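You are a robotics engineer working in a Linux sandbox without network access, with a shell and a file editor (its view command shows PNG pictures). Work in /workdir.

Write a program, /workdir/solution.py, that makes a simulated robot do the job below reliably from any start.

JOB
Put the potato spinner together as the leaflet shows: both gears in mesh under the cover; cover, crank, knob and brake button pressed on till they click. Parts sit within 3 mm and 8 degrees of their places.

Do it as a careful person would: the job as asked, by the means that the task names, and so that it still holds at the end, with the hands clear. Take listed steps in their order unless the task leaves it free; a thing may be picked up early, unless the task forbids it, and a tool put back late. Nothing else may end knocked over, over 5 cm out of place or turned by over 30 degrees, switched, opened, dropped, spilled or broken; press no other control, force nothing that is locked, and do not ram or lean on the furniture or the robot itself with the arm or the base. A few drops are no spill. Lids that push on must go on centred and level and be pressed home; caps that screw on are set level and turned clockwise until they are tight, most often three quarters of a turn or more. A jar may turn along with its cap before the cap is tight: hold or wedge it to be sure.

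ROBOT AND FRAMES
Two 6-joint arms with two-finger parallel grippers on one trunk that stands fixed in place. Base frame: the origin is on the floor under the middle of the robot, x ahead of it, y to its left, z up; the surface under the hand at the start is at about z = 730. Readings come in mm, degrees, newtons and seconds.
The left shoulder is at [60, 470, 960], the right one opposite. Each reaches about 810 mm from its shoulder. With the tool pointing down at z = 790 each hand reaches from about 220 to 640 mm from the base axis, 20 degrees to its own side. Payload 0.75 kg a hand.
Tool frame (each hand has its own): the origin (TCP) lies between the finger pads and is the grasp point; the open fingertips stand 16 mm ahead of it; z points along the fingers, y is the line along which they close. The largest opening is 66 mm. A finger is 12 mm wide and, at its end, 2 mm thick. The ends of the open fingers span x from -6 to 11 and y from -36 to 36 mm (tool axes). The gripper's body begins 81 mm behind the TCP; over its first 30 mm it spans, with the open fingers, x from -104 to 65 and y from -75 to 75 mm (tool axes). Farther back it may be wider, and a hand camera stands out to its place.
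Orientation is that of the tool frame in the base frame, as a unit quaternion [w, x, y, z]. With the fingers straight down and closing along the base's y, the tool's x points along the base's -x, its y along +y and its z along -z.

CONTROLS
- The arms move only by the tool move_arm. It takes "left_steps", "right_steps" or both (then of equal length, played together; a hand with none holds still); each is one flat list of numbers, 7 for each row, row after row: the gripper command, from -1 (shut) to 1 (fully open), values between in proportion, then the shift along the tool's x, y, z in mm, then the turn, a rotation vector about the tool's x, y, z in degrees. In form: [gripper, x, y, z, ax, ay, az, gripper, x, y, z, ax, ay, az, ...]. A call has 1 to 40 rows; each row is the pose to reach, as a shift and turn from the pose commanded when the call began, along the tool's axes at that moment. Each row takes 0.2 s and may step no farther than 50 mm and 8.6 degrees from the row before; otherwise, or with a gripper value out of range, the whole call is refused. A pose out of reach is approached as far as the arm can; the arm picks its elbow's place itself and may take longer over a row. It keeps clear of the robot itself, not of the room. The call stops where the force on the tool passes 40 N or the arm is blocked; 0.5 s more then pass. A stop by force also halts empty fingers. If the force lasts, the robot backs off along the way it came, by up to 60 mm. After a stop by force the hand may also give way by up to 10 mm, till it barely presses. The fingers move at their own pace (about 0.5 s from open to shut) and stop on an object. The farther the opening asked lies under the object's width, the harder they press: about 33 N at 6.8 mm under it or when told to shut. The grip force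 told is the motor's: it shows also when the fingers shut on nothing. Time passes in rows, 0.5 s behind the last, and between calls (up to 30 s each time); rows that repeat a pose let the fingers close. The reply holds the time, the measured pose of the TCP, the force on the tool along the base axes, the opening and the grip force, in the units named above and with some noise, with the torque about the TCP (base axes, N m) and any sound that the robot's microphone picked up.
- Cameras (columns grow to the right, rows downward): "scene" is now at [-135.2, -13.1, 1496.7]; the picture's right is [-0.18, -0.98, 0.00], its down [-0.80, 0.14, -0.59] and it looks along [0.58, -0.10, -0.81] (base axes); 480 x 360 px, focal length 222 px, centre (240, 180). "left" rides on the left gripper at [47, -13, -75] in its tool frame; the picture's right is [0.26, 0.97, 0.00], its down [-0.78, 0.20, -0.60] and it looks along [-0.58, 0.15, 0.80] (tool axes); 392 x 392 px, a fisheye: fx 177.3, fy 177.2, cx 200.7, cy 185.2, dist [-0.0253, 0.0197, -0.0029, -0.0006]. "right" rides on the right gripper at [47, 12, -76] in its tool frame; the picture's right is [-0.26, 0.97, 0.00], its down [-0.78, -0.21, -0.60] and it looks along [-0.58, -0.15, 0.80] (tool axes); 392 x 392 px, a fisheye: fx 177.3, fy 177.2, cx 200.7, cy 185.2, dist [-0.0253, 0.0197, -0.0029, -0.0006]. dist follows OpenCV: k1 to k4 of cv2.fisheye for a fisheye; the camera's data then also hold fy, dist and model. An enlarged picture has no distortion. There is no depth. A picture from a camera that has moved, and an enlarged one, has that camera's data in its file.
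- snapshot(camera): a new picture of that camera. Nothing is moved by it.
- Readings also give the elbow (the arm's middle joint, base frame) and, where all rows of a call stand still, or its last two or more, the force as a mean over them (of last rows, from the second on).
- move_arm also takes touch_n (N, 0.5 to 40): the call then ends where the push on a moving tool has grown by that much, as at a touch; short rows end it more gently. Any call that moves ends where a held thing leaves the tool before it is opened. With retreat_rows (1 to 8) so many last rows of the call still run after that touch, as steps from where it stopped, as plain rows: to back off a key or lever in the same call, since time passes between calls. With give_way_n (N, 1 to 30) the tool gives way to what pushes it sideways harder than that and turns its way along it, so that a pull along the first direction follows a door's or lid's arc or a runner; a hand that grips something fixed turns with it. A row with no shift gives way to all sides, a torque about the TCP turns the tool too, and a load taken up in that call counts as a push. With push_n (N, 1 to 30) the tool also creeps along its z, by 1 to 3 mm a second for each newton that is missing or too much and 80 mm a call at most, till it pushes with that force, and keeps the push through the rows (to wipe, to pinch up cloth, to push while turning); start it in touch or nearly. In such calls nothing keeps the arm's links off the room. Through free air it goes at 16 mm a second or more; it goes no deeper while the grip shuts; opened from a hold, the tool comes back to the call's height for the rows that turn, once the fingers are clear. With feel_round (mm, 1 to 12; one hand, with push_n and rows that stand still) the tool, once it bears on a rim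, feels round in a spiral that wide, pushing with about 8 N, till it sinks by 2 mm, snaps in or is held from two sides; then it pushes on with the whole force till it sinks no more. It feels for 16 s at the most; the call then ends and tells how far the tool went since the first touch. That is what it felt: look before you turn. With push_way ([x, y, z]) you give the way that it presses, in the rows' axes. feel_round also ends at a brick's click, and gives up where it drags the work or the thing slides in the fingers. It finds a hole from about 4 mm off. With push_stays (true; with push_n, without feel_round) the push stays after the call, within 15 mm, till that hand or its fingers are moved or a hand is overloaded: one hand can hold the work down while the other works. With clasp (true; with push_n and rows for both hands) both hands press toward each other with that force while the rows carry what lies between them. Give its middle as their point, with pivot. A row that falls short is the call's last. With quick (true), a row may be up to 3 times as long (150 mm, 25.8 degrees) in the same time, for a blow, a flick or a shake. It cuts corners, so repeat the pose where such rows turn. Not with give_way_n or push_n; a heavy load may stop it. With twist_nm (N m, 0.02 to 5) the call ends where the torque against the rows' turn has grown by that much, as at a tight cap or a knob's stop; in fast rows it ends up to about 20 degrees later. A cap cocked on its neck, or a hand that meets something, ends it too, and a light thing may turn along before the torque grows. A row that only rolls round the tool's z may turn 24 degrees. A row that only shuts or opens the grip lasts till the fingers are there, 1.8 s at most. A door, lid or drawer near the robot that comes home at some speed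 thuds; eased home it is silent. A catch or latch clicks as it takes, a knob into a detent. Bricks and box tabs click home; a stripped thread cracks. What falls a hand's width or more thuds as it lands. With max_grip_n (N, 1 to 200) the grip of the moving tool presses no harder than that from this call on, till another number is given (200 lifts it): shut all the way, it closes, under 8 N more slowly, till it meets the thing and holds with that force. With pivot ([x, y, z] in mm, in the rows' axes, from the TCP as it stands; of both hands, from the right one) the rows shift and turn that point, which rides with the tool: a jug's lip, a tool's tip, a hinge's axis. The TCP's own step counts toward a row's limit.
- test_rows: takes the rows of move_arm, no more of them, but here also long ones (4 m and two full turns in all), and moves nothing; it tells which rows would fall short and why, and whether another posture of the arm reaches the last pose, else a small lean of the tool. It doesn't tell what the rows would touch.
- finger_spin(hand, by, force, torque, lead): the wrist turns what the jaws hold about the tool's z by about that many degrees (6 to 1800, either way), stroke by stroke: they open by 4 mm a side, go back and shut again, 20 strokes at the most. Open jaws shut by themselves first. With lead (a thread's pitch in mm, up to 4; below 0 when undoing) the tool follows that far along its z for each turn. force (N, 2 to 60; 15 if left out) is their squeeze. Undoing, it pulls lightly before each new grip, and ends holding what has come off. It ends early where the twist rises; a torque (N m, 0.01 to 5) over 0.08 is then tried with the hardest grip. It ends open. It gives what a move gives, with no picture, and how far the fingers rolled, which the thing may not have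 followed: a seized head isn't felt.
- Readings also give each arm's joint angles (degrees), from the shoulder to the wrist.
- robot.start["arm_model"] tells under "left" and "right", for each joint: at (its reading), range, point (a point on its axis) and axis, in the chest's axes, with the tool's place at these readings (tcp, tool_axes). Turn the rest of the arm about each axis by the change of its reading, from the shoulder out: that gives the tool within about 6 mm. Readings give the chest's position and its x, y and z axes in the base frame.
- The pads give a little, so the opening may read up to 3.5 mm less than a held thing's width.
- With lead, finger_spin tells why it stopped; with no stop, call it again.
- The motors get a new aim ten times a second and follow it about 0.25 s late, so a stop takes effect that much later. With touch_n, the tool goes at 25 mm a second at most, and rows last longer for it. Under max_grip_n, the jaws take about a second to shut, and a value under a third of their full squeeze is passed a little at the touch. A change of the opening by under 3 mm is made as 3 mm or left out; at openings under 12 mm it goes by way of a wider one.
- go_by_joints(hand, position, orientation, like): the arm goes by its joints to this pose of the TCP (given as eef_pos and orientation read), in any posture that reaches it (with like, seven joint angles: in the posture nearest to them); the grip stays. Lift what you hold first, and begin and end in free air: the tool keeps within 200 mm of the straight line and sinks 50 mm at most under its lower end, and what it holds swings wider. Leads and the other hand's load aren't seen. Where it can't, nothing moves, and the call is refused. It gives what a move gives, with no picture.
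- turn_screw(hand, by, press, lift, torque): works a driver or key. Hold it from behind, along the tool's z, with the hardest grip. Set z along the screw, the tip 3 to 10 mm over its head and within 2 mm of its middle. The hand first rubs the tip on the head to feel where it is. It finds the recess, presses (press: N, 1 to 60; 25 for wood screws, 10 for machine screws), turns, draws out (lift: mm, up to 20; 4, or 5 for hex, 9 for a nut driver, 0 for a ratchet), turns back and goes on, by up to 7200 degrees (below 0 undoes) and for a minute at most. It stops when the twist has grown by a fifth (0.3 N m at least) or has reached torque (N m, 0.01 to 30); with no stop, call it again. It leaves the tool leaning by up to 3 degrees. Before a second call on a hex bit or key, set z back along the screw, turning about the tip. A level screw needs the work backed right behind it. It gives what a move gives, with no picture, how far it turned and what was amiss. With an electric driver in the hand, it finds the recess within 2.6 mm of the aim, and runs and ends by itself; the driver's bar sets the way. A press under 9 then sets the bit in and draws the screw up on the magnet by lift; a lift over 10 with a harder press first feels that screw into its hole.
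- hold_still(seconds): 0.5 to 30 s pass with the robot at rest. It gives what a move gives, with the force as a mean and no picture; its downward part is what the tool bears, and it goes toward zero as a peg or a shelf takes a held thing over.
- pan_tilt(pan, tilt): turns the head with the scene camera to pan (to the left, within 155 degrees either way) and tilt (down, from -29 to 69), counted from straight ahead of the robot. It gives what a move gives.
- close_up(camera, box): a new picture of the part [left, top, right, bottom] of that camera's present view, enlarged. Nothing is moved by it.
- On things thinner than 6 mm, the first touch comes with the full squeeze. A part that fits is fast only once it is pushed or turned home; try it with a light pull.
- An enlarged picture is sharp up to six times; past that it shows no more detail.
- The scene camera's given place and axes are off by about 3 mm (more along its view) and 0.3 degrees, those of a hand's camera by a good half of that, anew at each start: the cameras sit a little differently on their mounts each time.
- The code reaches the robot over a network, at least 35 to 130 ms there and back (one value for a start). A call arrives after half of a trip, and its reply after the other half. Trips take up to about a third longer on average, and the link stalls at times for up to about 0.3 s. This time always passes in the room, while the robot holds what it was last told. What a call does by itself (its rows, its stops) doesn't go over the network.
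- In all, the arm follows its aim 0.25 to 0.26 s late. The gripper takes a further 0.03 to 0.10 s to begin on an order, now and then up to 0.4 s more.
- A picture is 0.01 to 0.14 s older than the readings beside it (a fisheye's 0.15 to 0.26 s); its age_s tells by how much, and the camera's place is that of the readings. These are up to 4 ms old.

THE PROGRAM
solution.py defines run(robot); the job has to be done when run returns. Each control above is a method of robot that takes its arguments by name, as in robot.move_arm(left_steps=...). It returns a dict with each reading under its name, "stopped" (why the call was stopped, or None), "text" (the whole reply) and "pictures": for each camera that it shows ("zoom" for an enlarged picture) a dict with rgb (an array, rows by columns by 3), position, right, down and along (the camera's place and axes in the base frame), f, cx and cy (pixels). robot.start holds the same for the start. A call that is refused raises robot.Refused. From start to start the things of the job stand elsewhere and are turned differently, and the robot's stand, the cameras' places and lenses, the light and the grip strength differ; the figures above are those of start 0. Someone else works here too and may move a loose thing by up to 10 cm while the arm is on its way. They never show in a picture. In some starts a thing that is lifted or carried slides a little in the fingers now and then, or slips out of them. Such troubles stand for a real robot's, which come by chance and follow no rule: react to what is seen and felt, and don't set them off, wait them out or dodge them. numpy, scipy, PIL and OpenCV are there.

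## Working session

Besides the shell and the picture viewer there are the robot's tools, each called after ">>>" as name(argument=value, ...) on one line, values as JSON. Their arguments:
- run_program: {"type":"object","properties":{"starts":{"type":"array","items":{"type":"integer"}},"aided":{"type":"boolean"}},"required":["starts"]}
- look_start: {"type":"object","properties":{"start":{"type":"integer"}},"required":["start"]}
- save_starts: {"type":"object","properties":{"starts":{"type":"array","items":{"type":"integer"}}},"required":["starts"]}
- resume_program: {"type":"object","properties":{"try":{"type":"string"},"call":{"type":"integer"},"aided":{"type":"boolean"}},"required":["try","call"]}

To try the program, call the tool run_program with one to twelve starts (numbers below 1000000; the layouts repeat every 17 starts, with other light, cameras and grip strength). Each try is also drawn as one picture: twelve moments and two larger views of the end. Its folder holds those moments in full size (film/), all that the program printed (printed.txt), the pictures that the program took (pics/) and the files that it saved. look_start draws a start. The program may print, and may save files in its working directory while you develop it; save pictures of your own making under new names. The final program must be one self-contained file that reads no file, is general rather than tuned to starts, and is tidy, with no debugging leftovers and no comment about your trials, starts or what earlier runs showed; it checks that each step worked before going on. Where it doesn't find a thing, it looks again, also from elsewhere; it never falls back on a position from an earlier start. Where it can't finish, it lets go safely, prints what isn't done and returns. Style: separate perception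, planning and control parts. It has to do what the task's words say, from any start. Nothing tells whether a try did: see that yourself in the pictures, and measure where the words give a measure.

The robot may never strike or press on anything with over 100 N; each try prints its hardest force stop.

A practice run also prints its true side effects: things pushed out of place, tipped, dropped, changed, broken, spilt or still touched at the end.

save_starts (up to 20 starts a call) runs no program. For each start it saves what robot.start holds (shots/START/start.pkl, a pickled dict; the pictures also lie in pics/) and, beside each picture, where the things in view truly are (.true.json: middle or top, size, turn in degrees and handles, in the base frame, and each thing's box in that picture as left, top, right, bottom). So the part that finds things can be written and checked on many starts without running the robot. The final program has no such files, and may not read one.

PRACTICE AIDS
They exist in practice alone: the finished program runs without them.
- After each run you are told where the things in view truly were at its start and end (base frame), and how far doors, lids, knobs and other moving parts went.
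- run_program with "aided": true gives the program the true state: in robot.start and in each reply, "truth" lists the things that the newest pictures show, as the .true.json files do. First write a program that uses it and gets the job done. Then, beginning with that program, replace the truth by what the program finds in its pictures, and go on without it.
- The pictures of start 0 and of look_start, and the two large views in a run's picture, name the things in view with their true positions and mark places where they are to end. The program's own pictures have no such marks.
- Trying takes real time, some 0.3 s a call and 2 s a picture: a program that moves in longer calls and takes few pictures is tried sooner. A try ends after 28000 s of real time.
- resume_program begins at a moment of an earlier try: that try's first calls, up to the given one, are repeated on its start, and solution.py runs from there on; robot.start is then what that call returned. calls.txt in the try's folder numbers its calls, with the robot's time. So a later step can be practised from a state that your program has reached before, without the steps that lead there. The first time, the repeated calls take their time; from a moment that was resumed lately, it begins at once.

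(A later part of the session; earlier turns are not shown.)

```bash
cd /workdir; cat src/e_linkage.py src/f_space.py src/i_plan.py
```

```text
from a_geometry import *
# ============================================================================
# Planning: the arms' kinematics
# ============================================================================


def spun(axis, angles):
    """Rotation matrices about the x, y or z axis (0, 1, 2) for an array of angles."""
    angles = np.radians(angles)
    first, second = (axis + 1) % 3, (axis + 2) % 3
    matrices = np.zeros(np.shape(angles) + (3, 3))
    matrices[..., axis, axis] = 1
    matrices[..., first, first] = matrices[..., second, second] = np.cos(angles)
    matrices[..., second, first], matrices[..., first, second] = np.sin(angles), -np.sin(angles)
    return matrices


class Linkage:
    """Waist, shoulder, elbow, forearm roll, wrist pitch and tool roll. All methods take arrays of poses too."""

    def __init__(self, start, side):
        model = start["arm_model"][side]
        shoulder, elbow, wrist = np.array(model["point"])[[1, 3, 5]]
        self.shoulder = shoulder + start["chest position"]
        self.upper, self.fore, self.hand = length(elbow - shoulder), length(wrist - elbow), length(model["tcp"] - wrist)
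        self.crook = model["at"][3] - angle_between(elbow - shoulder, wrist - elbow)

    def bones(self, joints):
        """The elbow, the wrist and the tool's pose."""
        waist, shoulder, elbow, forearm, pitch, roll = np.moveaxis(np.asarray(joints, float), -1, 0)
        swung = spun(2, waist)
        fore = swung @ spun(1, shoulder + elbow)
        elbow = self.shoulder + self.upper * (swung @ spun(1, shoulder + self.crook))[..., 2]
        wrist = elbow + self.fore * fore[..., 2]
        tool = np.zeros(np.shape(waist) + (4, 4))
        tool[..., :3, :3] = fore @ spun(2, forearm) @ spun(1, pitch) @ spun(2, roll)
        tool[..., :3, 3], tool[..., 3, 3] = wrist + self.hand * tool[..., :3, 2], 1
        return elbow, wrist, tool

    def tool(self, joints):
        return self.bones(joints)[2]

    def joints(self, tool):
        """The joint angles for a pose of the tool. Where it is out of reach, the elbow comes out straight."""
        x, y, z = np.moveaxis(tool[..., :3, 3] - self.hand * tool[..., :3, 2] - self.shoulder, -1, 0)
        cosine = (x * x + y * y + z * z - self.upper ** 2 - self.fore ** 2) / (2 * self.upper * self.fore)
        bend = np.arccos(np.clip(cosine, -1, 1))
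        lean = np.arctan2(np.hypot(x, y), z) - np.arctan2(self.fore * np.sin(bend), self.upper + self.fore * np.cos(bend))
        waist, lean, bend = np.degrees([np.arctan2(y, x), lean, bend])
        rest = np.swapaxes(spun(2, waist) @ spun(1, lean + bend), -1, -2) @ tool[..., :3, :3]
        wrist = np.degrees([np.arctan2(rest[..., 1, 2], rest[..., 0, 2]), np.arccos(np.clip(rest[..., 2, 2], -1, 1)),
                            np.arctan2(rest[..., 2, 1], -rest[..., 2, 0])])
        return np.stack([waist, lean - self.crook, bend + self.crook, *wrist], axis=-1)
from d_parts import *
from e_linkage import *
# ============================================================================
# Planning: free space, postures and paths
# ============================================================================

GRIPPER = Shape(prism(oblong(32, 75), -100, -72, at=(-3, 0)), prism(oblong(14, 30), -95, -70, at=(52, 0)),
                prism(oblong(38, 28), -140, -90, at=(-72, 0)), prism(oblong(36, 40), -215, -100)).skin(15.0)
MAP_CELL, MAP_CORNER, MAP_SIZE = 2.0, np.array([0.0, -760.0]), (460, 760)


def cells_of(points):
    cells = np.round((np.asarray(points)[..., :2] - MAP_CORNER) / MAP_CELL).astype(np.int32)
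    return np.clip(cells, 0, np.array(MAP_SIZE, np.int32) - 1)


def disc(radius):
    return cv2.getStructuringElement(cv2.MORPH_ELLIPSE, (2 * int(radius / MAP_CELL) + 1,) * 2)


def depths(mask):
    return cv2.distanceTransform(np.uint8(mask), cv2.DIST_L2, 3) * MAP_CELL


class Table:
    """The area that is known to be table with nothing on it but the kit, and how high the unknown may stand round it."""

    def __init__(self, kit, bare):
        hull = np.zeros(MAP_SIZE, np.uint8)
        cv2.fillConvexPoly(hull, cv2.convexHull(cells_of(kit))[:, 0, ::-1], 1)
        self.area = hull.copy()
        self.area[tuple(cells_of(bare).T)] = 1
        self.area = cv2.morphologyEx(cv2.morphologyEx(self.area, cv2.MORPH_CLOSE, np.ones((3, 3))), cv2.MORPH_OPEN, disc(36)) | hull
        behind = np.cumsum(hull, axis=0) >= np.maximum(hull.sum(axis=0), 1)
        self.unknown = TABLE + np.clip(depths(1 - self.area) * np.where(behind, 3, 1.5), 0, np.where(behind, 280, 70))


class Relief:
    """A map of how high some things, pairs of a part and its pose, stand on the table."""

    def __init__(self, things, table):
        heights = np.full(MAP_SIZE, TABLE, np.float32)
        triangles = np.concatenate([np.zeros((0, 3, 3)), *(apply(frame, part.hull.triangles) for part, frame in things)])
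        tops, corners = triangles[:, :, 2].max(axis=1), np.ascontiguousarray(cells_of(triangles)[..., ::-1])
        for index in np.argsort(tops):
            cv2.fillConvexPoly(heights, corners[index], float(tops[index]))
        heights[:int(PLATFORM_EDGE / MAP_CELL)] = PLATFORM_TOP
        self.table, self.bare, self.near, self.wide = table, heights, cv2.dilate(heights, disc(5)), cv2.dilate(heights, disc(14))
        self.doubtful = np.maximum(cv2.dilate(self.wide, disc(12)), table.unknown)

    def room(self, points):
        """How far points are from the nearest thing."""
        return depths(self.bare <= TABLE)[tuple(cells_of(points).T)]

    def inset(self, points):
        """How far points are inside the area that is known to be table."""
        return depths(self.table.area)[tuple(cells_of(points).T)]

    def clearance(self, heights, tools, points):
        """For each pose of the tool, how far the lowest of the points that ride with it is above a map."""
        lowest = []
        for some in np.array_split(tools, 1 + len(tools) // 100):
            moved = points @ np.swapaxes(some[:, :3, :3], 1, 2) + some[:, None, :3, 3]
            cells = cells_of(moved)
            lowest.append((moved[..., 2] - heights[cells[..., 0], cells[..., 1]]).min(axis=1))
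        return np.concatenate(lowest)


def strain(linkage, tools):
    """How awkward poses are for an arm; infinite where it cannot take them."""
    waist, shoulder, elbow, forearm, pitch, roll = np.moveaxis(linkage.joints(tools), -1, 0)
    cost = 0.0
    for angle, least, easy, high, most in ((shoulder, -70, -40, 55, 66), (elbow, 36, 60, 150, 170), (pitch, 20, 40, 105, 120),
                                           (forearm, -150, -80, 80, 150), (roll, -166, -140, 140, 166), (waist, -120, -100, 100, 120)):
        excess = np.maximum(0, np.maximum((easy - angle) / (easy - least), (angle - high) / (most - high)))
        cost = cost + np.where(excess > 1, np.inf, 2 * excess ** 2)
    return cost


def raised(tools, height):
    return shift(z=height) @ tools


def trouble(linkage, relief, tools, opening, lift):
    """How hard it is to come down by `lift` to each of these poses with the fingers so far open."""
    cost = np.maximum(strain(linkage, tools), strain(linkage, raised(tools, lift)))
    cost += (np.degrees(np.arccos(np.clip(-tools[..., 2, 2], -1, 1))) / 28) ** 2
    cost[np.abs(tools[..., 2, 1]) > 0.15] = np.inf
    open_to = cost < 12
    cost[~open_to] = np.inf
    if relief is None or not open_to.any():
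        return cost
    tools, fingers = tools[open_to], finger_shape(opening).skin(7.0)
    upper = np.r_[GRIPPER, fingers[fingers[:, 2] < -25]]
    blocked = relief.clearance(relief.near, tools, np.r_[GRIPPER, fingers]) < -2
    tight = np.clip(8 - relief.clearance(relief.wide, tools, GRIPPER), 0, 12) / 3
    doubt = np.clip(15 - relief.clearance(relief.doubtful, tools, upper), 0, 45) / 15
    cost[open_to] += np.where(blocked, np.inf, tight + doubt)
    return cost


def within_reach(linkage, tool):
    """The pose, drawn in toward the shoulder as far as is needed to keep the elbow bent."""
    x, y, z = tool[:3, 3] - linkage.hand * tool[:3, 2] - linkage.shoulder
    share = min(1.0, np.sqrt(max(0.0, (0.97 * (linkage.upper + linkage.fore)) ** 2 - z * z)) / np.hypot(x, y))
    return shift(x * (share - 1), y * (share - 1)) @ tool


def route(linkage, relief, start, goal, riders):
    """Joint angles that lead from one pose up, over the things and down to another."""
    def climb(tool, height):
        steps = np.linspace(0, max(0.0, height - tool[2, 3]), 5)[1:]
        return [linkage.joints(tool)] + [linkage.joints(within_reach(linkage, raised(tool, step))) for step in steps if step > 0]

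    for height in min(start[2, 3], goal[2, 3]) + np.arange(0, 330, 20):
        up, down = climb(start, height), climb(goal, height)[::-1]
        tools = linkage.tool(np.linspace(up[-1], down[0], 24))
        if relief.clearance(relief.doubtful, tools, riders).min() > 22 or height > 1030:
            break
    return up[1:] + down
from f_space import *
# ============================================================================
# Planning: which hand takes which part, how, and where it goes
# ============================================================================

HOVER = 60.0
REGRIP = 2.5


class Move:
    """An arm takes a part at `source` by `hold` and sets it down at `goal`, which is a stop on the way unless `final`."""

    def __init__(self, side, source, grip, hold, goal, final, cost):
        self.side, self.source, self.grip, self.hold, self.goal, self.final, self.cost = side, source, grip, hold, goal, final, cost


def hold_costs(linkages, relief, part, frames):
    """For each pose of the part, arm and way to hold it: the least trouble, and the twin pose that has it."""
    twins = np.asarray(frames)[:, None, None] @ part.twins[:, None]
    costs = np.stack([np.concatenate([trouble(linkage, relief, twins @ grip.holds, grip.opening, HOVER) + grip.cost
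                                      for grip in part.grips], axis=-1) for linkage in linkages.values()], axis=1)
    return costs.min(axis=2), costs.argmin(axis=2)


def next_move(linkages, part, frame, goals, relief, goal_relief=None, whim=0.0):
    """The first move on the easiest way to one of the goals, with up to two regrips. `whim` adds chance to the choice."""
    taking, twins = hold_costs(linkages, relief, part, [frame])
    taking += whim * np.random.default_rng().random(taking.shape)
    ending, end_twins = hold_costs(linkages, goal_relief or relief, part, goals)
    ending[..., [grip.makeshift for grip, _ in part.ways]] = np.inf
    stops = free_stops(linkages, relief, part) if np.min(taking + ending) > REGRIP + whim else []
    if stops:
        stopping, stop_twins = hold_costs(linkages, relief, part, stops)
        ahead = ending.min(axis=0)
        for _ in range(2):
            by_stop = stopping + REGRIP + np.min(stopping + ahead, axis=(1, 2), keepdims=True)
            ahead = np.minimum(ahead, by_stop.min(axis=0))
        ending, end_twins = np.r_[ending, by_stop], np.r_[end_twins, stop_twins]
    total = taking + ending
    end, arm, way = np.unravel_index(total.argmin(), total.shape)
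    if np.isinf(total.min()):
        return None
    return Move(list(linkages)[arm], frame @ part.twins[twins[0, arm, way]], *part.ways[way],
                [*goals, *stops][end] @ part.twins[end_twins[end, arm, way]], end < len(goals), total.min())


def poke(linkage, relief, point):
    """The easiest pose in which the shut fingers press on a point, the corner that touches it, and the trouble."""
    turns = [(azimuth, tilt) for azimuth in range(0, 360, 15) for tilt in TILTS]
    corners = [shift(*FINGERTIP) @ shift(5 * np.sign(tilt)) for _, tilt in turns]
    tools = np.array([shift(*point) @ turn(z=azimuth) @ turn(y=-tilt) @ DOWN @ inverse(corner)
                      for (azimuth, tilt), corner in zip(turns, corners)])
    cost = trouble(linkage, relief, raised(tools, 2), 0, HOVER) + (linkage.joints(tools)[:, 5] / 120) ** 2
    return tools[cost.argmin()], corners[cost.argmin()], cost.min()


def free_stops(linkages, relief, part, count=9):
    """Poses in which the part can be set down on free table, spread over the area that the arms reach."""
    points = np.mgrid[250:640:15, -450:450:15].reshape(2, -1).T.astype(float)
    room, inset = relief.room(points), relief.inset(points)
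    reach = np.array([np.linalg.norm(points - linkage.shoulder[:2], axis=1) for linkage in linkages.values()])
    merit = np.minimum(np.minimum(room, inset - 15) - part.radius, 50) - np.maximum(reach.max(axis=0) - 600, 0) / 8
    merit[(room < part.radius + 12) | (inset < min(part.radius + 25, 80))] = -np.inf
    stops = []
    while count and np.isfinite(merit.max()):
        point, count = points[merit.argmax()], count - 1
        merit[np.linalg.norm(points - point, axis=1) < 70] = -np.inf
        stops += [shift(*point, TABLE) @ stand for stand in part.stands]
    return stops


def vantage(linkage, relief, point, distance, roll=0.0, tilt=0.0):
    """A pose from which the hand's camera sees a point, as near to that roll and tilt as is easy."""
    turns = [(azimuth, lean) for azimuth in range(0, 360, 15) for lean in range(0, 51, 10)]
    tools = np.array([shift(*point) @ turn(z=azimuth) @ turn(y=-lean) @ DOWN @ shift(-10, 0, -distance) for azimuth, lean in turns])
    cost = trouble(linkage, relief, tools, WIDEST, 0)
    cost += ((linkage.joints(tools)[:, 5] - roll) / 30) ** 2 + ((np.array(turns)[:, 1] - tilt) / 15) ** 2
    cost[relief.clearance(relief.doubtful, tools, FINGERTIP[None]) < 15] = np.inf
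    return tools[cost.argmin()] if np.isfinite(cost.min()) else None


def seats(bowl):
    """Where every part belongs when the bowl is at this pose."""
    frames = {BOWL: bowl}
    for step in LEAFLET:
        frames[step.part] = frames[step.base] @ step.seat
    return frames


def easiest_heading(linkages, places, site):
    """The direction in which the finished spinner should point, for all steps to be easy."""
    headings = np.arange(0, 360, 10.0)
    layouts = [seats(shift(*site) @ turn(z=angle)) for angle in headings]
    total = np.zeros(len(headings))
    for part in PARTS[1:]:
        if part in places:
            taking = hold_costs(linkages, None, part, [places[part]])[0]
            ending = hold_costs(linkages, None, part, [layout[part] for layout in layouts])[0]
            regrip = taking.min() + REGRIP * (5 if part is LID else 1.4)
            total += np.minimum(np.min(np.minimum(taking, regrip) + ending, axis=(1, 2)), 50)
    return headings[np.argmin(total + 0.5 * (np.roll(total, 1) + np.roll(total, -1)))]


def gap_to(part, frame, points):
    """The free width between a part and a spinner that stands at these points."""
    skin = apply(frame, part.skin[::3])[:, :2]
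    return np.linalg.norm(np.asarray(points)[..., None, :2] - skin, axis=-1).min(axis=-1) - LID.radius


def best_site(linkages, relief, places, fixed):
    """Where to build: within easy reach of both arms, and with few parts to be moved and none of the fixed ones."""
    points = np.r_[places[BOWL][None, :2, 3], np.mgrid[320:600:10, -160:160:10].reshape(2, -1).T]
    inset = relief.inset(points)
    cost = np.where(inset > 75, 1 + np.maximum(110 - inset, 0) / 15, np.inf)
    cost[0] = 0
    for linkage in linkages.values():
        cost += (np.maximum(np.linalg.norm(points - linkage.shoulder[:2], axis=1) - 575, 0) / 42) ** 2
    for part in PARTS[1:]:
        if part in places:
            gap = gap_to(part, places[part], points)
            if part in fixed:
                cost[1:] += np.where(gap[1:] < 18, np.inf, np.clip((35 - gap[1:]) / 20, 0, 1))
            else:
                cost += 1.8 * np.clip((55 - gap) / 30, 0, 1)
    return np.r_[points[cost.argmin()], TABLE]


def in_the_way(linkages, table, part, frame, spinner):
    """Whether a part must go before the spinner, a list of parts with their poses, is built."""
    gap = gap_to(part, frame, spinner[0][1][:3, 3])
    if not 22 < gap < 110:
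        return gap <= 22
    free, beside = (hold_costs(linkages, Relief(things, table), part, [frame])[0].min() for things in ([], spinner))
    return beside > free + (0.9 if part in (CRANK, KNOB) else REGRIP)
```

```bash
cd /workdir; cat src/h_arm.py src/j_hand.py
```

```text
import re
from e_linkage import *
from f_space import *
import hooks as dev  # dev
# ============================================================================
# Control: one arm
# ============================================================================

WAIST_PLAY = 0.2
GAIN, BAND = 0.5, 0.5
FRICTION = 2200.0
STIFFNESS = np.array([0.75, 3.5, 3.5, 0.18, 0.65, 0.18])


class Setback(Exception):
    """A step did not work out, and has to be begun again."""


class Arm:
    """Moves one arm. Its joints read a little off (`offsets`) and stick, so that they trail their aim (`lag`)."""

    def __init__(self, robot, side, sounds):
        self.robot, self.side, self.sounds = robot, side, sounds
        self.linkage = Linkage(robot.start, side)
        self.offsets, self.lag, self.opening = np.zeros(6), np.zeros(6), WIDEST
        self.tip = shift(*FINGERTIP)
        self.read(robot.start)

    def read(self, reply):
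        w, x, y, z = reply[self.side + "_orientation"]
        self.reading = pose(reply[self.side + "_eef_pos"], Rotation.from_quat([x, y, z, w]).as_matrix())
        self.joints = self.linkage.joints(self.reading)
        self.force = np.array(reply.get(self.side + "_mean force", reply[self.side + "_contact_force"]))
        self.gap = reply[self.side + "_finger_gap"]
        self.sounds += re.findall("snap|pop", str(reply.get("heard")))
        self.reply = reply  # dev

    @property
    def tool(self):
        return self.linkage.tool(self.joints + self.offsets)

    @property
    def bearing(self):
        """The upward force on the tool, beyond what the joints' friction can feign."""
        return self.force[2] - FRICTION / length((self.reading[:3, 3] - self.linkage.shoulder)[:2])

    def send(self, changes, rests=1):
        """One call, whose rows change the joints' aim by so much. Tells whether it ran to its end."""
        before, aim = self.joints, self.joints + self.lag
        steps = inverse(self.linkage.tool(aim)) @ self.linkage.tool(aim + np.array([*changes, *[changes[-1]] * rests]))
        rows = [[2 * self.opening / WIDEST - 1, *step[:3, 3], *rotation_vector(step)] for step in steps]
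        try:
            reply = self.robot.move_arm(**{self.side + "_steps": [float(value) for value in np.ravel(rows)]})
        except self.robot.Refused as refusal:
            raise Setback("a move was refused: %s" % refusal)
        self.read(reply)
        self.lag = np.zeros(6) if reply["stopped"] else self.lag + changes[-1] + before - self.joints
        dev.moved(self)  # dev
        return not reply["stopped"]

    def grip(self, opening):
        self.opening = float(np.clip(opening, 0, WIDEST))
        self.send([np.zeros(6)], rests=3)

    def follow(self, path):
        """Moves smoothly through a list of true joint angles."""
        path = np.array([self.joints, *(np.array(path) - self.offsets)])
        dense = np.concatenate([np.linspace(a, b, 12, endpoint=False) for a, b in zip(path, path[1:])] + [path[-1:]])
        tools = self.linkage.tool(dense)
        steps = np.array([difference(b, a) for a, b in zip(tools, tools[1:])])
        effort = np.max([np.linalg.norm(steps[:, :3], axis=1) / 28, np.linalg.norm(steps[:, 3:], axis=1) / 5,
                         np.abs(np.diff(dense, axis=0)).max(axis=1) / 7], axis=0)
        spent = np.r_[0, np.cumsum(effort + 1e-9)]
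        count = int(np.ceil(spent[-1])) + 1
        share = np.linspace(0, 1, count + 1)[1:]
        share -= 0.5 * np.sin(2 * np.pi * share) / (2 * np.pi)
        rows = np.column_stack([np.interp(share * spent[-1], spent, column) for column in dense.T])
        origin = path[0]
        for first in range(0, count, 20):
            chunk = rows[first:first + 20]
            if not self.send(chunk - origin, rests=int(first + 20 >= count)):
                return False
            origin = chunk[-1]
        self.lag = np.clip(self.lag, -2.5, 2.5)
        return True

    def miss(self, tool):
        """How far the working point is from where it would be with the tool at a pose, and the turn that is left."""
        return difference(tool @ self.tip, self.tool @ self.tip)

    def correct(self, tool, drop=0.0):
        """One small step: part of the way to the vertical line through a pose, and `drop` mm down."""
        miss, aim = self.miss(tool), self.joints + self.lag
        aside = miss[:2] * (GAIN if length(miss[:2]) < 2 else 0.8)
        turned = miss[3:] * np.clip(1 - BAND / (length(miss[3:]) + 1e-9), 0, 0.8)
        moved = nudged(self.linkage.tool(aim) @ self.tip, np.r_[aside, -drop, turned]) @ inverse(self.tip)
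        change = self.linkage.joints(moved) - aim
        self.lag[0] = np.clip(self.lag[0], -WAIST_PLAY, WAIST_PLAY)
        if abs(change[0]) > 0.02:
            change[0] += np.sign(change[0]) * WAIST_PLAY - self.lag[0]
        count = int(np.ceil(max(np.abs(change).max() / 2, abs(drop) / 8, 1)))
        return self.send([change * (row + 1) / count for row in range(count)])

    def lower(self, tool, tolerance=0.8):
        """Comes down the vertical line to a pose. Tells whether it got there without meeting anything."""
        for attempt in range(40):
            miss = self.miss(tool)
            height, aside = -miss[2], length(miss[:2]) + max(0.0, length(miss[3:]) - 0.8) - attempt / 30
            if height < 0.8 and aside < tolerance:
                break
            drop = min(height, max(2.5, height / 2.5)) if aside < tolerance + height / 5 else 0.0
            if not self.correct(tool, max(drop, 0)) or self.bearing > 7:
                return False
        return True

    def touch_down(self, tool, force, gate=None):
        """Comes down toward a pose in small steps, till something bears the tool with this force or it is well past.
        It slows down `gate` mm above the pose as long as it is not well aimed."""
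        for attempt in range(60):
            miss = self.miss(tool)
            dev.descending(self, miss)  # dev
            if miss[2] > 9 or attempt and self.bearing > force:
                break
            waiting = gate is not None and 0 < -miss[2] - gate < 4.5 and length(miss[:2]) > 0.7 + attempt / 40
            if not self.correct(tool, 0.7 if waiting else 2.5):
                break

    def rise(self, height):
        """Goes straight up. The shoulder sticks the longest, so its aim leads until it gives."""
        start, joints = self.tool, self.joints
        for lead in (0.9, 0.4, 0.4, 0.4, 0.4, 0.4, 0.4, 0.4):
            if self.joints[1] < joints[1] - 0.1:
                break
            self.send([np.array([0, -lead, 0, 0, 0, 0])], rests=0)
        done = 0.0
        while done < height:
            step = min(5 + done, height - done)
            self.correct(within_reach(self.linkage, raised(start, done)), -step)
            done += step

    def ease(self):
        """Takes the push off what the tool touches, by aiming at where it is."""
        self.send([-self.lag])

    def lean(self, force):
        """Changes the aim so that the working point presses with this much more force, a vector in N."""
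        points = (self.linkage.tool(self.joints + np.r_[np.zeros((1, 6)), np.eye(6) / 100]) @ self.tip)[:, :3, 3]
        change = np.degrees(points[1:] - points[0]) / 10 @ force / STIFFNESS
        count = int(np.ceil(np.abs(change).max() / 1.5))
        return self.send([change * (row + 1) / count for row in range(count)], rests=2)
from g_survey import *
from h_arm import *
from i_plan import *
# ============================================================================
# Perception: what is known of the things on the table
# ============================================================================


def settled(frame, like):
    """The pose at the height and tilt of another one."""
    return pose([*frame[:2, 3], like[2, 3]], rotation(twist(like, frame) * UP) @ like[:3, :3])


class Bench:
    """`places` are as they were last seen. `anchors` are where things rest on the level, for the cameras to learn from."""

    def __init__(self):
        self.places, self.anchors, self.built, self.table = {}, {}, [BOWL], None

    @property
    def top(self):
        """The part by which the spinner, as far as it is built, is best seen."""
        return self.built[:3][-1]

    def note(self, part, frame, spread=40.0):
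        """The part has come to rest at a new place, which is known within `spread` mm."""
        self.refine(part, frame)
        self.anchors[part] = frame, spread

    def refine(self, part, frame):
        if part in self.built and part in self.places:
            change = frame @ inverse(self.places[part])
            self.places.update({other: change @ self.places[other] for other in self.built})
        self.places[part] = frame

    def forget(self, part):
        self.anchors.pop(part, None)
        return self.places.pop(part, None)

    def things(self, *without):
        return [(part, frame) for part, frame in self.places.items() if part not in without]

    def relief(self, *without):
        return Relief(self.things(*without), self.table)

    def others(self, *without):
        return [(part.shape, frame) for part, frame in self.things(*without) if part is not BOWL]

    def group(self, part):
        return self.built if part in self.built else [part]

    def whole(self, part):
        """The part with what shows of all that is built together with it, as one thing."""
        if part not in self.built[1:]:
            return part
        lofts = {other: other.shape.lofts for other in self.built}
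        if LID in lofts:
            lofts.update({BOWL: (), BASKET: SPINDLE.lofts})
        if COVER in lofts:
            lofts.update({BASKET: (), SMALL_GEAR: (), LARGE_GEAR: LARGE_GEAR.shape.lofts[1:]})
        into = inverse(self.places[part])
        shape = Shape(*[apply(into @ self.places[other], rings) for other in lofts for rings in lofts[other]])
        return Part(part.name, shape, part.period, [], rest=seats(np.eye(4))[part])

    def seat(self, step, like=None):
        """Where a part belongs now; of its twin poses, the one most like another."""
        seat = levelled(self.places[step.base] @ step.seat)
        if step.part is LARGE_GEAR:
            seat = seat @ turn(z=-wrap(twist(seat, self.places[SMALL_GEAR]), SMALL_GEAR.pitch) / 2)
        return seat if like is None else step.part.twin(seat, like)


# ============================================================================
# Control: a hand, which is an arm with its camera and what it holds
# ============================================================================

LOCKED = 0.45


class Hand:
    def __init__(self, robot, side, bench, sounds):
        self.arm, self.bench = Arm(robot, side, sounds), bench
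        self.camera = HandCamera(robot, self.arm)
        self.load, self.grasp, self.source = None, None, None

    @property
    def carried(self):
        return self.arm.tool @ self.grasp

    def goal(self, frame, height=0.0):
        """The tool's pose that has the load so far above a pose."""
        return raised(frame, height) @ inverse(self.grasp)

    def travel(self, tool):
        riders = np.r_[GRIPPER, finger_shape(WIDEST).skin(10.0)]
        if self.load:
            riders = np.r_[riders, apply(self.grasp, self.load.skin)]
        else:
            self.arm.opening = WIDEST
        if not self.arm.follow(route(self.arm.linkage, self.bench.relief(), self.arm.tool, tool, riders)):
            self.check_load()
            raise Setback("the arm met something on its way")
        if length(self.arm.miss(tool)[:3]) > 30:
            raise Setback("the arm fell short")

    def park(self):
        shoulder = self.arm.linkage.shoulder
        home = shift(*shoulder) @ shift(260, 20 * np.sign(shoulder[1]), 70) @ DOWN
        if length(self.arm.miss(home)[:3]) > 30:
            self.travel(home)

    def locate(self, thing, frame, others, radius, twists):
        """The fit of a thing that stands within `radius` mm and `twists` degrees of a pose."""
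        doubt, round_ = self.camera.doubt, not thing.period and frame[2, 2] > 0.5
        view = self.camera.close_up(apply(frame, thing.shape.points), radius + 3 * doubt + 3)
        others = others + ([(self.load.shape, self.carried)] if self.load else [])
        prior = leeway(radius + 2, 2 * doubt, doubt, 0.1 if round_ else twists / 2 + 3)
        angles = [0] if round_ else sorted(np.arange(-twists, twists + 1, 6), key=abs)
        fit = search(view, thing.shape, [nudged(frame, np.r_[np.zeros(5), angle]) for angle in angles], radius + 3 * doubt, prior, others)
        fit = Fit([view], thing.shape, keyed(view, thing, fit.frame, others) if twists else fit.frame, prior, others, reach=4)
        dev.located(self, thing, frame, view, fit, others)  # dev
        return fit

    def sight(self, part, radius=4.0, twists=0.0):
        """Finds a part, with all that is built together with it, near its known place. Returns how far off it was."""
        bench, frame = self.bench, self.bench.places[part]
        fit = self.locate(bench.whole(part), frame, bench.others(*bench.group(part)), radius, twists)
        if fit.score < LOCKED:
            raise Setback("the %s is not where it was" % part.name)
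        found = fit.frame
        if part in bench.anchors:
            anchor, doubt = bench.anchors[part][0], self.camera.doubt
            if length((found - anchor)[:2, 3]) > 8 + 4 * doubt or abs(twist(anchor, found)) > 10 + doubt:
                bench.anchors[part] = settled(found, anchor), 40.0
            found = self.camera.learn(fit, *bench.anchors[part]) @ found
            dev.learnt(self, found)  # dev
        bench.refine(part, found)
        if part is LID and CRANK in bench.built and BUTTON is not self.load:
            self.sight_crank()
        return difference(found, frame)

    def sight_crank(self):
        """The crank turns freely, so it is looked at on its own."""
        bench = self.bench
        fit = self.locate(CRANK, bench.places[CRANK], bench.others(CRANK), 3, 18)
        if fit.score > LOCKED:
            bench.places[CRANK] = fit.frame
            if KNOB in bench.built:
                bench.places[KNOB] = fit.frame @ LEAFLET[-2].seat

    def sight_load(self, radius=2.0):
        """Finds how the part sits in the fingers."""
        self.check_load()
        part, frame, others = self.load, self.carried, self.bench.others()
        view = self.camera.close_up(apply(frame, part.shape.points), radius + 6)
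        prior = leeway(radius + 1, radius + 1, radius, radius + 1 if part.period else 0.2, frame[:3, 2])
        fit = search(view, part.shape, [frame], radius, prior, others, level=False)
        if fit.score < 0.7:
            wide = search_in_grip(view, part.shape, self.arm.tool, frame, prior / 4, others)
            fit = wide if wide.score > fit.score + 0.04 else fit
        dev.held(self, view, fit)  # dev
        if fit.score < LOCKED:
            raise Setback("the %s has slipped in the fingers" % part.name)
        self.grasp = self.arm.tip = inverse(self.arm.tool) @ fit.frame

    def check_load(self):
        if self.load and self.arm.gap < 1.2:
            name = self.load.name
            self.load, self.arm.tip = None, shift(*FINGERTIP)
            raise Setback("the %s has fallen out of the fingers" % name)

    def pick(self, part, move):
        """Takes a part. Tells whether it stood as the move expects; if not, it is left there."""
        arm, bench = self.arm, self.bench
        twin = inverse(bench.places[part]) @ move.source
        self.travel(raised(move.source @ move.hold, HOVER))
        change = self.sight(part, 12, 12)
        if length(change[:2]) > 12 or length(change[3:]) > 10:
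            return False
        arm.opening = move.grip.opening
        arm.lower(raised(bench.places[part] @ twin @ move.hold, 22), tolerance=1.0)
        self.sight(part)
        tool = bench.places[part] @ twin @ move.hold
        arm.lower(tool)
        dev.note('   down', difference(tool, arm.tool).round(1), arm.force.round(0))  # dev
        if length(arm.miss(tool)[:3]) > 4.5:
            raise Setback("the fingers do not get round the %s" % part.name)
        arm.ease()
        arm.grip(0)
        dev.note('   gap', arm.gap)  # dev
        if arm.gap < 1.2 or abs(arm.gap + 1 - move.grip.width) > 4.5:
            arm.grip(move.grip.opening)
            raise Setback("the fingers have no proper hold on the %s" % part.name)
        self.load, self.source = part, bench.forget(part) @ twin
        self.grasp = inverse(arm.tool) @ self.source
        arm.rise(20)
        self.sight_load()
        return True

    def let_go(self):
        """Opens the fingers and lifts them clear. Returns where the load was left."""
        frame = self.carried
        self.arm.ease()
        self.arm.grip(self.arm.gap + 15)
        self.load, self.arm.tip = None, shift(*FINGERTIP)
        self.arm.rise(35)
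        return frame

    def set_down(self, frame, looking=True):
        """Sets the load down on the table."""
        part = self.load
        self.travel(self.goal(frame, 30))
        if looking:
            self.sight_load()
        self.arm.lower(self.goal(frame, 8), tolerance=2.0)
        self.arm.touch_down(self.goal(frame), 2.0)
        self.check_load()
        self.bench.note(part, settled(self.let_go(), frame))
```

```bash
cd /workdir; cat src/k_job.py; cat src/header.txt; cat dev/lg.sh; cat dev/ed.py
```

```text
from j_hand import *
# ============================================================================
# Control: the job
# ============================================================================

ATTEMPTS = 6
TOUR = [(0, 10), (70, 0), (-70, 0), (0, 30), (0, 0), (40, 30), (-40, 20)]
OFFSETS = [(0, 0, 0), (0, 0, 0), (1.4, 0, 3), (-0.7, 1.2, -3), (-0.7, -1.2, 0)]
SEATED = 6.0


class Stuck(Exception):
    """The job cannot go on."""


class Job:
    def __init__(self, robot):
        self.bench, self.sounds, self.scene = Bench(), [], Camera(robot, "scene")
        self.hands = {side: Hand(robot, side, self.bench, self.sounds) for side in ("left", "right")}
        self.linkages = {side: hand.arm.linkage for side, hand in self.hands.items()}
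        self.bench.table = Table(np.array([hand.arm.tool[:3, 3] for hand in self.hands.values()]), np.zeros((0, 2)))
        self.clicked, self.fixed, self.site, self.whim = [], [BASKET, LID], None, 0.0

    def run(self):
        self.persist(self.calibrate)
        self.persist(self.make_room)
        for step in LEAFLET:
            self.persist(self.fit, step)
            if step.spot:
                self.persist(self.click)
            dev.checkpoint(self, step)  # dev

    def persist(self, action, *arguments):
        """Looks round and does something; after a setback, frees the hands and begins it again in another way."""
        for attempt in range(ATTEMPTS):
            self.whim = 0.8 * attempt
            try:
                self.free_hands()
                self.look_round()
                return action(*arguments)
            except Setback as setback:
                print("Setback: %s." % setback)
                dev.setback(self, setback)  # dev
                reason = str(setback)
        raise Stuck(reason)

    def hand(self, side):
        """One hand, with the other one out of its way."""
        for other, hand in self.hands.items():
            if other != side:
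                hand.park()
        return self.hands[side]

    def free_hands(self):
        """Puts back what a hand still holds, and parks both arms."""
        for hand in self.hands.values():
            if hand.load and hand.arm.gap < 1.2:
                hand.load = None
            if hand.arm.tool[2, 3] < TABLE + 190:
                hand.arm.rise(25)
            if hand.load:
                hand.set_down(hand.source, looking=False)
            hand.arm.tip = shift(*FINGERTIP)
            hand.park()

    # Looking ----------------------------------------------------------------

    def look_round(self):
        """Checks that the parts stand where they were, and finds those that do not."""
        bench = self.bench
        view = self.scene.close_up(np.array([[x, y, TABLE] for x in (220, 720) for y in (-480, 480)]), 10)
        dev.overview(self, view)  # dev
        first = not bench.places
        for part in SEARCH_ORDER:
            if part is bench.top or part not in bench.built:
                self.look_for(self.scene, view, part)
        if first and bench.places:
            kit = np.concatenate([apply(frame, part.skin) for part, frame in bench.things()])
            bench.table = Table(kit, bare_table(view, kit))
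        dev.surveyed(self)  # dev

    def look_for(self, camera, view, part):
        bench, known = self.bench, self.bench.places.get(part)
        thing, others = bench.whole(part), bench.others(*bench.group(part))
        points = prospects(view, thing, others)
        if known is not None:
            middle = apply(known, thing.shape.middle)
            if view.hidden(apply(known, thing.skin), others).mean() > 0.3 or any(length((point - middle)[:2]) < 16 for point in points):
                return
            points.append(np.r_[middle[:2], TABLE])
        frame = find(camera, thing, points, others)
        if frame is not None:
            rest = min(thing.stands, key=lambda stand: abs(stand[2, 2] - frame[2, 2]))
            frame = settled(frame, raised(rest, TABLE))
            bench.note(part, frame if known is None or part.lies else part.twin(frame, known), 5.0)
        elif part not in bench.built:
            bench.forget(part)

    def seek(self, part):
        """Makes sure that a part's place is known, if need be by looking over the table with the hands' cameras."""
        for x, y in ((270, 300), (270, 90), (270, -90), (270, -300), (500, -300), (500, -100), (500, 100), (500, 300)):
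            if part in self.bench.places:
                return
            hand = self.hand("left" if y > 0 else "right")
            tool = vantage(hand.arm.linkage, self.bench.relief(), (x, y, TABLE), 190, roll=30 * self.whim)
            if tool is not None:
                hand.travel(tool)
                self.look_for(hand.camera, hand.camera.snapshot(), part)
        if part not in self.bench.places:
            raise Setback("the %s is nowhere to be seen" % part.name)

    def calibrate(self):
        """Each hand looks at the parts near it from several sides, to learn how far its readings are off."""
        bench = self.bench
        for side, linkage in self.linkages.items():
            hand = self.hand(side)
            near = sorted(bench.places, key=lambda part: length(bench.places[part][:3, 3] - linkage.shoulder))
            plain = [part for part in near if part in (LID, COVER, LARGE_GEAR)][:1]
            parts = plain * 3 + [part for part in near if part not in [*plain, BOWL]][:3] + [BOWL]
            for part, (roll, tilt) in list(zip(parts, TOUR))[len(hand.camera.sightings):]:
                if part in bench.places:
                    middle = apply(bench.places[part], part.shape.middle)
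                    tool = vantage(linkage, bench.relief(), middle, 70 + 0.6 * part.radius, roll, tilt)
                    if tool is not None:
                        hand.travel(tool)
                        hand.sight(part, 14, 6)

    # Moving parts -----------------------------------------------------------

    def fetch(self, part, goals, coming=(), step=None):
        """Brings a part into a hand that can set it at one of the goals, where the `coming` things will stand too."""
        bench = self.bench
        for _ in range(6):
            self.seek(part)
            goal_relief = Relief([*bench.things(part), *coming], bench.table) if coming else None
            move = next_move(self.linkages, part, bench.places[part], goals(), bench.relief(part), goal_relief, self.whim)
            dev.planned(part, move)  # dev
            if move is None:
                raise Setback("there is no way to get hold of the %s" % part.name)
            hand = self.hand(move.side)
            if move.final and step:
                hand.travel(raised(move.goal @ move.hold, 50))
                hand.sight(bench.top, 10, 6)
            if hand.pick(part, move):
                if move.final:
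                    return hand, move.goal
                hand.set_down(move.goal)
        raise Setback("the %s does not come to hand" % part.name)

    def make_room(self):
        """Chooses where to build, clears that site and sets the bowl there."""
        bench = self.bench
        for part in PARTS:
            self.seek(part)
        if self.site is None:
            point = best_site(self.linkages, bench.relief(), bench.places, self.fixed)
            self.site = shift(*point) @ turn(z=easiest_heading(self.linkages, bench.places, point))
        dev.note('SITE', self.site[:2, 3], heading(self.site[:3, 0]))  # dev
        spinner = [(part, seats(self.site)[part]) for part in (BOWL, LID, COVER)]
        for part in PARTS[3:]:
            if part not in self.fixed and in_the_way(self.linkages, bench.table, part, bench.places[part], spinner):
                stops = free_stops(self.linkages, Relief([*bench.things(part), *spinner], bench.table), part)
                if not stops or self.whim > 2:
                    self.fixed.append(part)
                    self.site = None
                    raise Setback("the %s cannot be moved aside" % part.name)
                hand, goal = self.fetch(part, lambda: stops, spinner)
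                hand.set_down(goal)
        if length((bench.places[BOWL] - self.site)[:2, 3]) > 15:
            self.free_hands()
            self.look_round()
            hand, goal = self.fetch(BOWL, lambda: [self.site])
            hand.set_down(goal)
        bench.note(BOWL, pose([*bench.places[BOWL][:2, 3], TABLE], self.site[:3, :3]))

    # Putting together -------------------------------------------------------

    def fit(self, step):
        """Sets a part on its seat, and checks that it sits there."""
        hand, like = self.fetch(step.part, lambda: [self.bench.seat(step)], step=step)
        heard = len(self.sounds)
        self.insert(hand, step, like)
        hand.let_go()
        self.review(hand, step)
        if "snap" in self.sounds[heard:]:
            self.clicked.append(step.part)

    def insert(self, hand, step, like):
        """Lowers the load onto its seat. Where it catches, it is lifted and aimed anew, and at last a little aside."""
        bench, arm, part = self.bench, hand.arm, step.part
        hand.travel(hand.goal(bench.seat(step, like), step.entry + (100 if part is BASKET else 45)))
        hand.sight_load()
        if np.isinf(trouble(arm.linkage, bench.relief(), hand.goal(bench.seat(step, like))[None], min(WIDEST, arm.gap + 14), 30)[0]):
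            raise Setback("the %s sits askew in the fingers" % part.name)
        for x, y, angle in OFFSETS:
            if not arm.lower(hand.goal(bench.seat(step, like), step.entry + 11)):
                hand.check_load()
                raise Setback("something is in the way of the %s" % part.name)
            if LID in bench.built:
                hand.sight(LID)
            hand.sight_load()
            seat = bench.seat(step, like)
            arm.touch_down(hand.goal(nudged(seat, np.array([x, y, 0, 0, 0, angle]))), 4.0, gate=step.entry)
            hand.sight_load()
            miss = difference(hand.carried, seat)
            dev.note('   INSERTED', part.name, miss.round(1))  # dev
            if miss[2] < SEATED:
                return
            arm.ease()
            arm.rise(step.entry + 15 - miss[2])
        raise Setback("the %s does not go on" % part.name)

    def review(self, hand, step):
        """Looks at the part that was just put on. If it is not on its seat, it counts as loose again."""
        bench, part = self.bench, step.part
        bench.places[part] = bench.seat(step)
        bench.built.append(part)
        tool = vantage(hand.arm.linkage, bench.relief(), apply(bench.places[part], part.shape.middle), 65 + 0.5 * part.radius,
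                       roll=hand.arm.joints[5])
        hand.travel(raised(hand.arm.tool, 30) if tool is None else tool)
        top, level = bench.top, seats(shift(z=TABLE))[bench.top]
        whole = hand.locate(bench.whole(top), bench.places[top], bench.others(*bench.built), 6, 6)
        if whole.score > LOCKED:
            bench.refine(top, whole.frame)
        if part is KNOB:
            hand.sight_crank()
        seat = bench.places[part]
        fit = whole if part is top else hand.locate(part, seat, bench.others(part), 4, 6)
        found = part.twin(fit.frame, seat)
        miss = difference(found, settled(seat, level) if part is top else seat)
        dev.reviewed(self, step, miss)  # dev
        bench.note(top, settled(bench.places[top], level))
        if fit.score > LOCKED and length(miss[:2]) < 3.5 and abs(miss[2]) < SEATED and length(miss[3:5]) < 5:
            bench.places[part] = bench.places[part] @ turn(z=miss[5])
            return
        bench.built.remove(part)
        bench.forget(part)
        if fit.score > LOCKED:
            bench.places[part] = found
        raise Setback("the %s is not on its seat" % part.name)

    def click(self):
        """Presses home what has not clicked yet. When a fit is heard to come undone, the earlier ones are pressed again."""
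        steps = [step for step in LEAFLET if step.spot and step.part in self.bench.built]
        for step in steps:
            for most in (26, 33, 36):
                if step.part not in self.clicked and self.press(step, most):
                    self.clicked.append(step.part)
        while "pop" in self.sounds:
            self.sounds.remove("pop")
            any(self.press(step, 26) for step in steps)

    def press(self, step, most):
        """Presses on a part with the tips of the shut fingers, with at most this force. Tells whether it clicked."""
        bench = self.bench
        point, relief = apply(bench.places[step.part], step.spot), bench.relief()
        pokes = {side: poke(linkage, relief, point) for side, linkage in self.linkages.items()}
        side = min(pokes, key=lambda side: pokes[side][2])
        (tool, corner, cost), hand = pokes[side], self.hand(side)
        dev.note('POKE', step.part.name, side, cost)  # dev
        if np.isinf(cost):
            raise Setback("no hand gets at the %s" % step.part.name)
        arm, heard = hand.arm, len(self.sounds)
        hand.travel(raised(tool, 45))
        hand.sight(LID, 6, 6)
        tool = shift(*(apply(bench.places[step.part], step.spot) - point)) @ tool
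        arm.grip(0)
        arm.tip = corner
        arm.lower(raised(tool, 8))
        arm.touch_down(tool, 1.5)
        way, total = -UP - step.slant * bench.places[step.base][:3, 0], 0.0
        while "snap" not in self.sounds[heard:] and length(arm.force) < most and arm.miss(tool)[2] < 6 and total < 1.8 * most:
            total += 2.5
            if not arm.lean(2.5 * way):
                total = 0.0
                break
            dev.descending(arm, arm.miss(tool))  # dev
        arm.lean(-(total + 3) * way)
        arm.rise(30)
        arm.tip = shift(*FINGERTIP)
        bench.note(LID, settled(bench.places[LID], bench.anchors[LID][0]))
        return "snap" in self.sounds[heard:]

    def finish(self):
        """Leaves the hands empty and clear, and prints what is not done."""
        for _ in range(3):
            try:
                self.free_hands()
                break
            except Setback as setback:
                print("Setback: %s." % setback)
        undone = ["the %s is not on" % step.part.name for step in LEAFLET if step.part not in self.bench.built]
        undone += ["the %s was not heard to click" % step.part.name for step in LEAFLET
                   if step.spot and step.part in self.bench.built and step.part not in self.clicked]
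        print("Not done: %s." % "; ".join(undone) if undone else "The spinner is together.")


def run(robot):
    job = Job(robot)
    try:
        job.run()
    except Stuck as reason:
        print("Giving up: %s." % reason)
    job.finish()
"""Puts the potato spinner together as its leaflet shows.

The head camera finds the parts, and models of their shapes are fitted to close-ups from the hands' cameras.
The bowl is set where both arms reach it; then each part is lowered onto its seat by sight and touch,
checked, and, where the leaflet says so, pressed till it clicks.
"""
#!/bin/bash
# lg.sh RUN [from to]: the log, in short or between two calls
f=$(ls -d /workdir/runs/$1|tail -1)/out.txt
if [ -z "$2" ]; then grep -E '^(MOVE|SETBACK|SITE|END|POKE|Trace|  File|\w+Error)|INSERTED|REVIEW|   !|MISSING' $f | sed -E 's/ \|\| .*//; s/(REVIEW [a-z ]+\[[^]]*\]).*/\1/; s/^(END [0-9]+ t [0-9]+ cpu [0-9]+).*/\1/; s/tilt/t/g; s/ +/ /g' | cut -c1-170
else awk -v a=$2 -v b=$3 '{n=$1; if($1=="."||$1=="!"||$1=="SETBACK")n=$2; if(n~/^[0-9]+$/)c=n+0; if(c>=a&&c<=b)print}' $f | grep -v "${4:-^      ->\|   OFF}" | sed -E 's/tilt/t/g; s/ +/ /g' | cut -c1-${W:-200}; fi
def edit(path,*pairs):
    path='/workdir/'+path;s=open(path).read()
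    for a,b in pairs:
        assert s.count(a)==1,(path,a,s.count(a))
        s=s.replace(a,b)
    open(path,'w').write(s)
def between(path,a,b,new):
    path='/workdir/'+path;s=open(path).read();i=s.index(a);j=s.index(b,i) if b else len(s)
    open(path,'w').write(s[:i]+new+s[j:])
```

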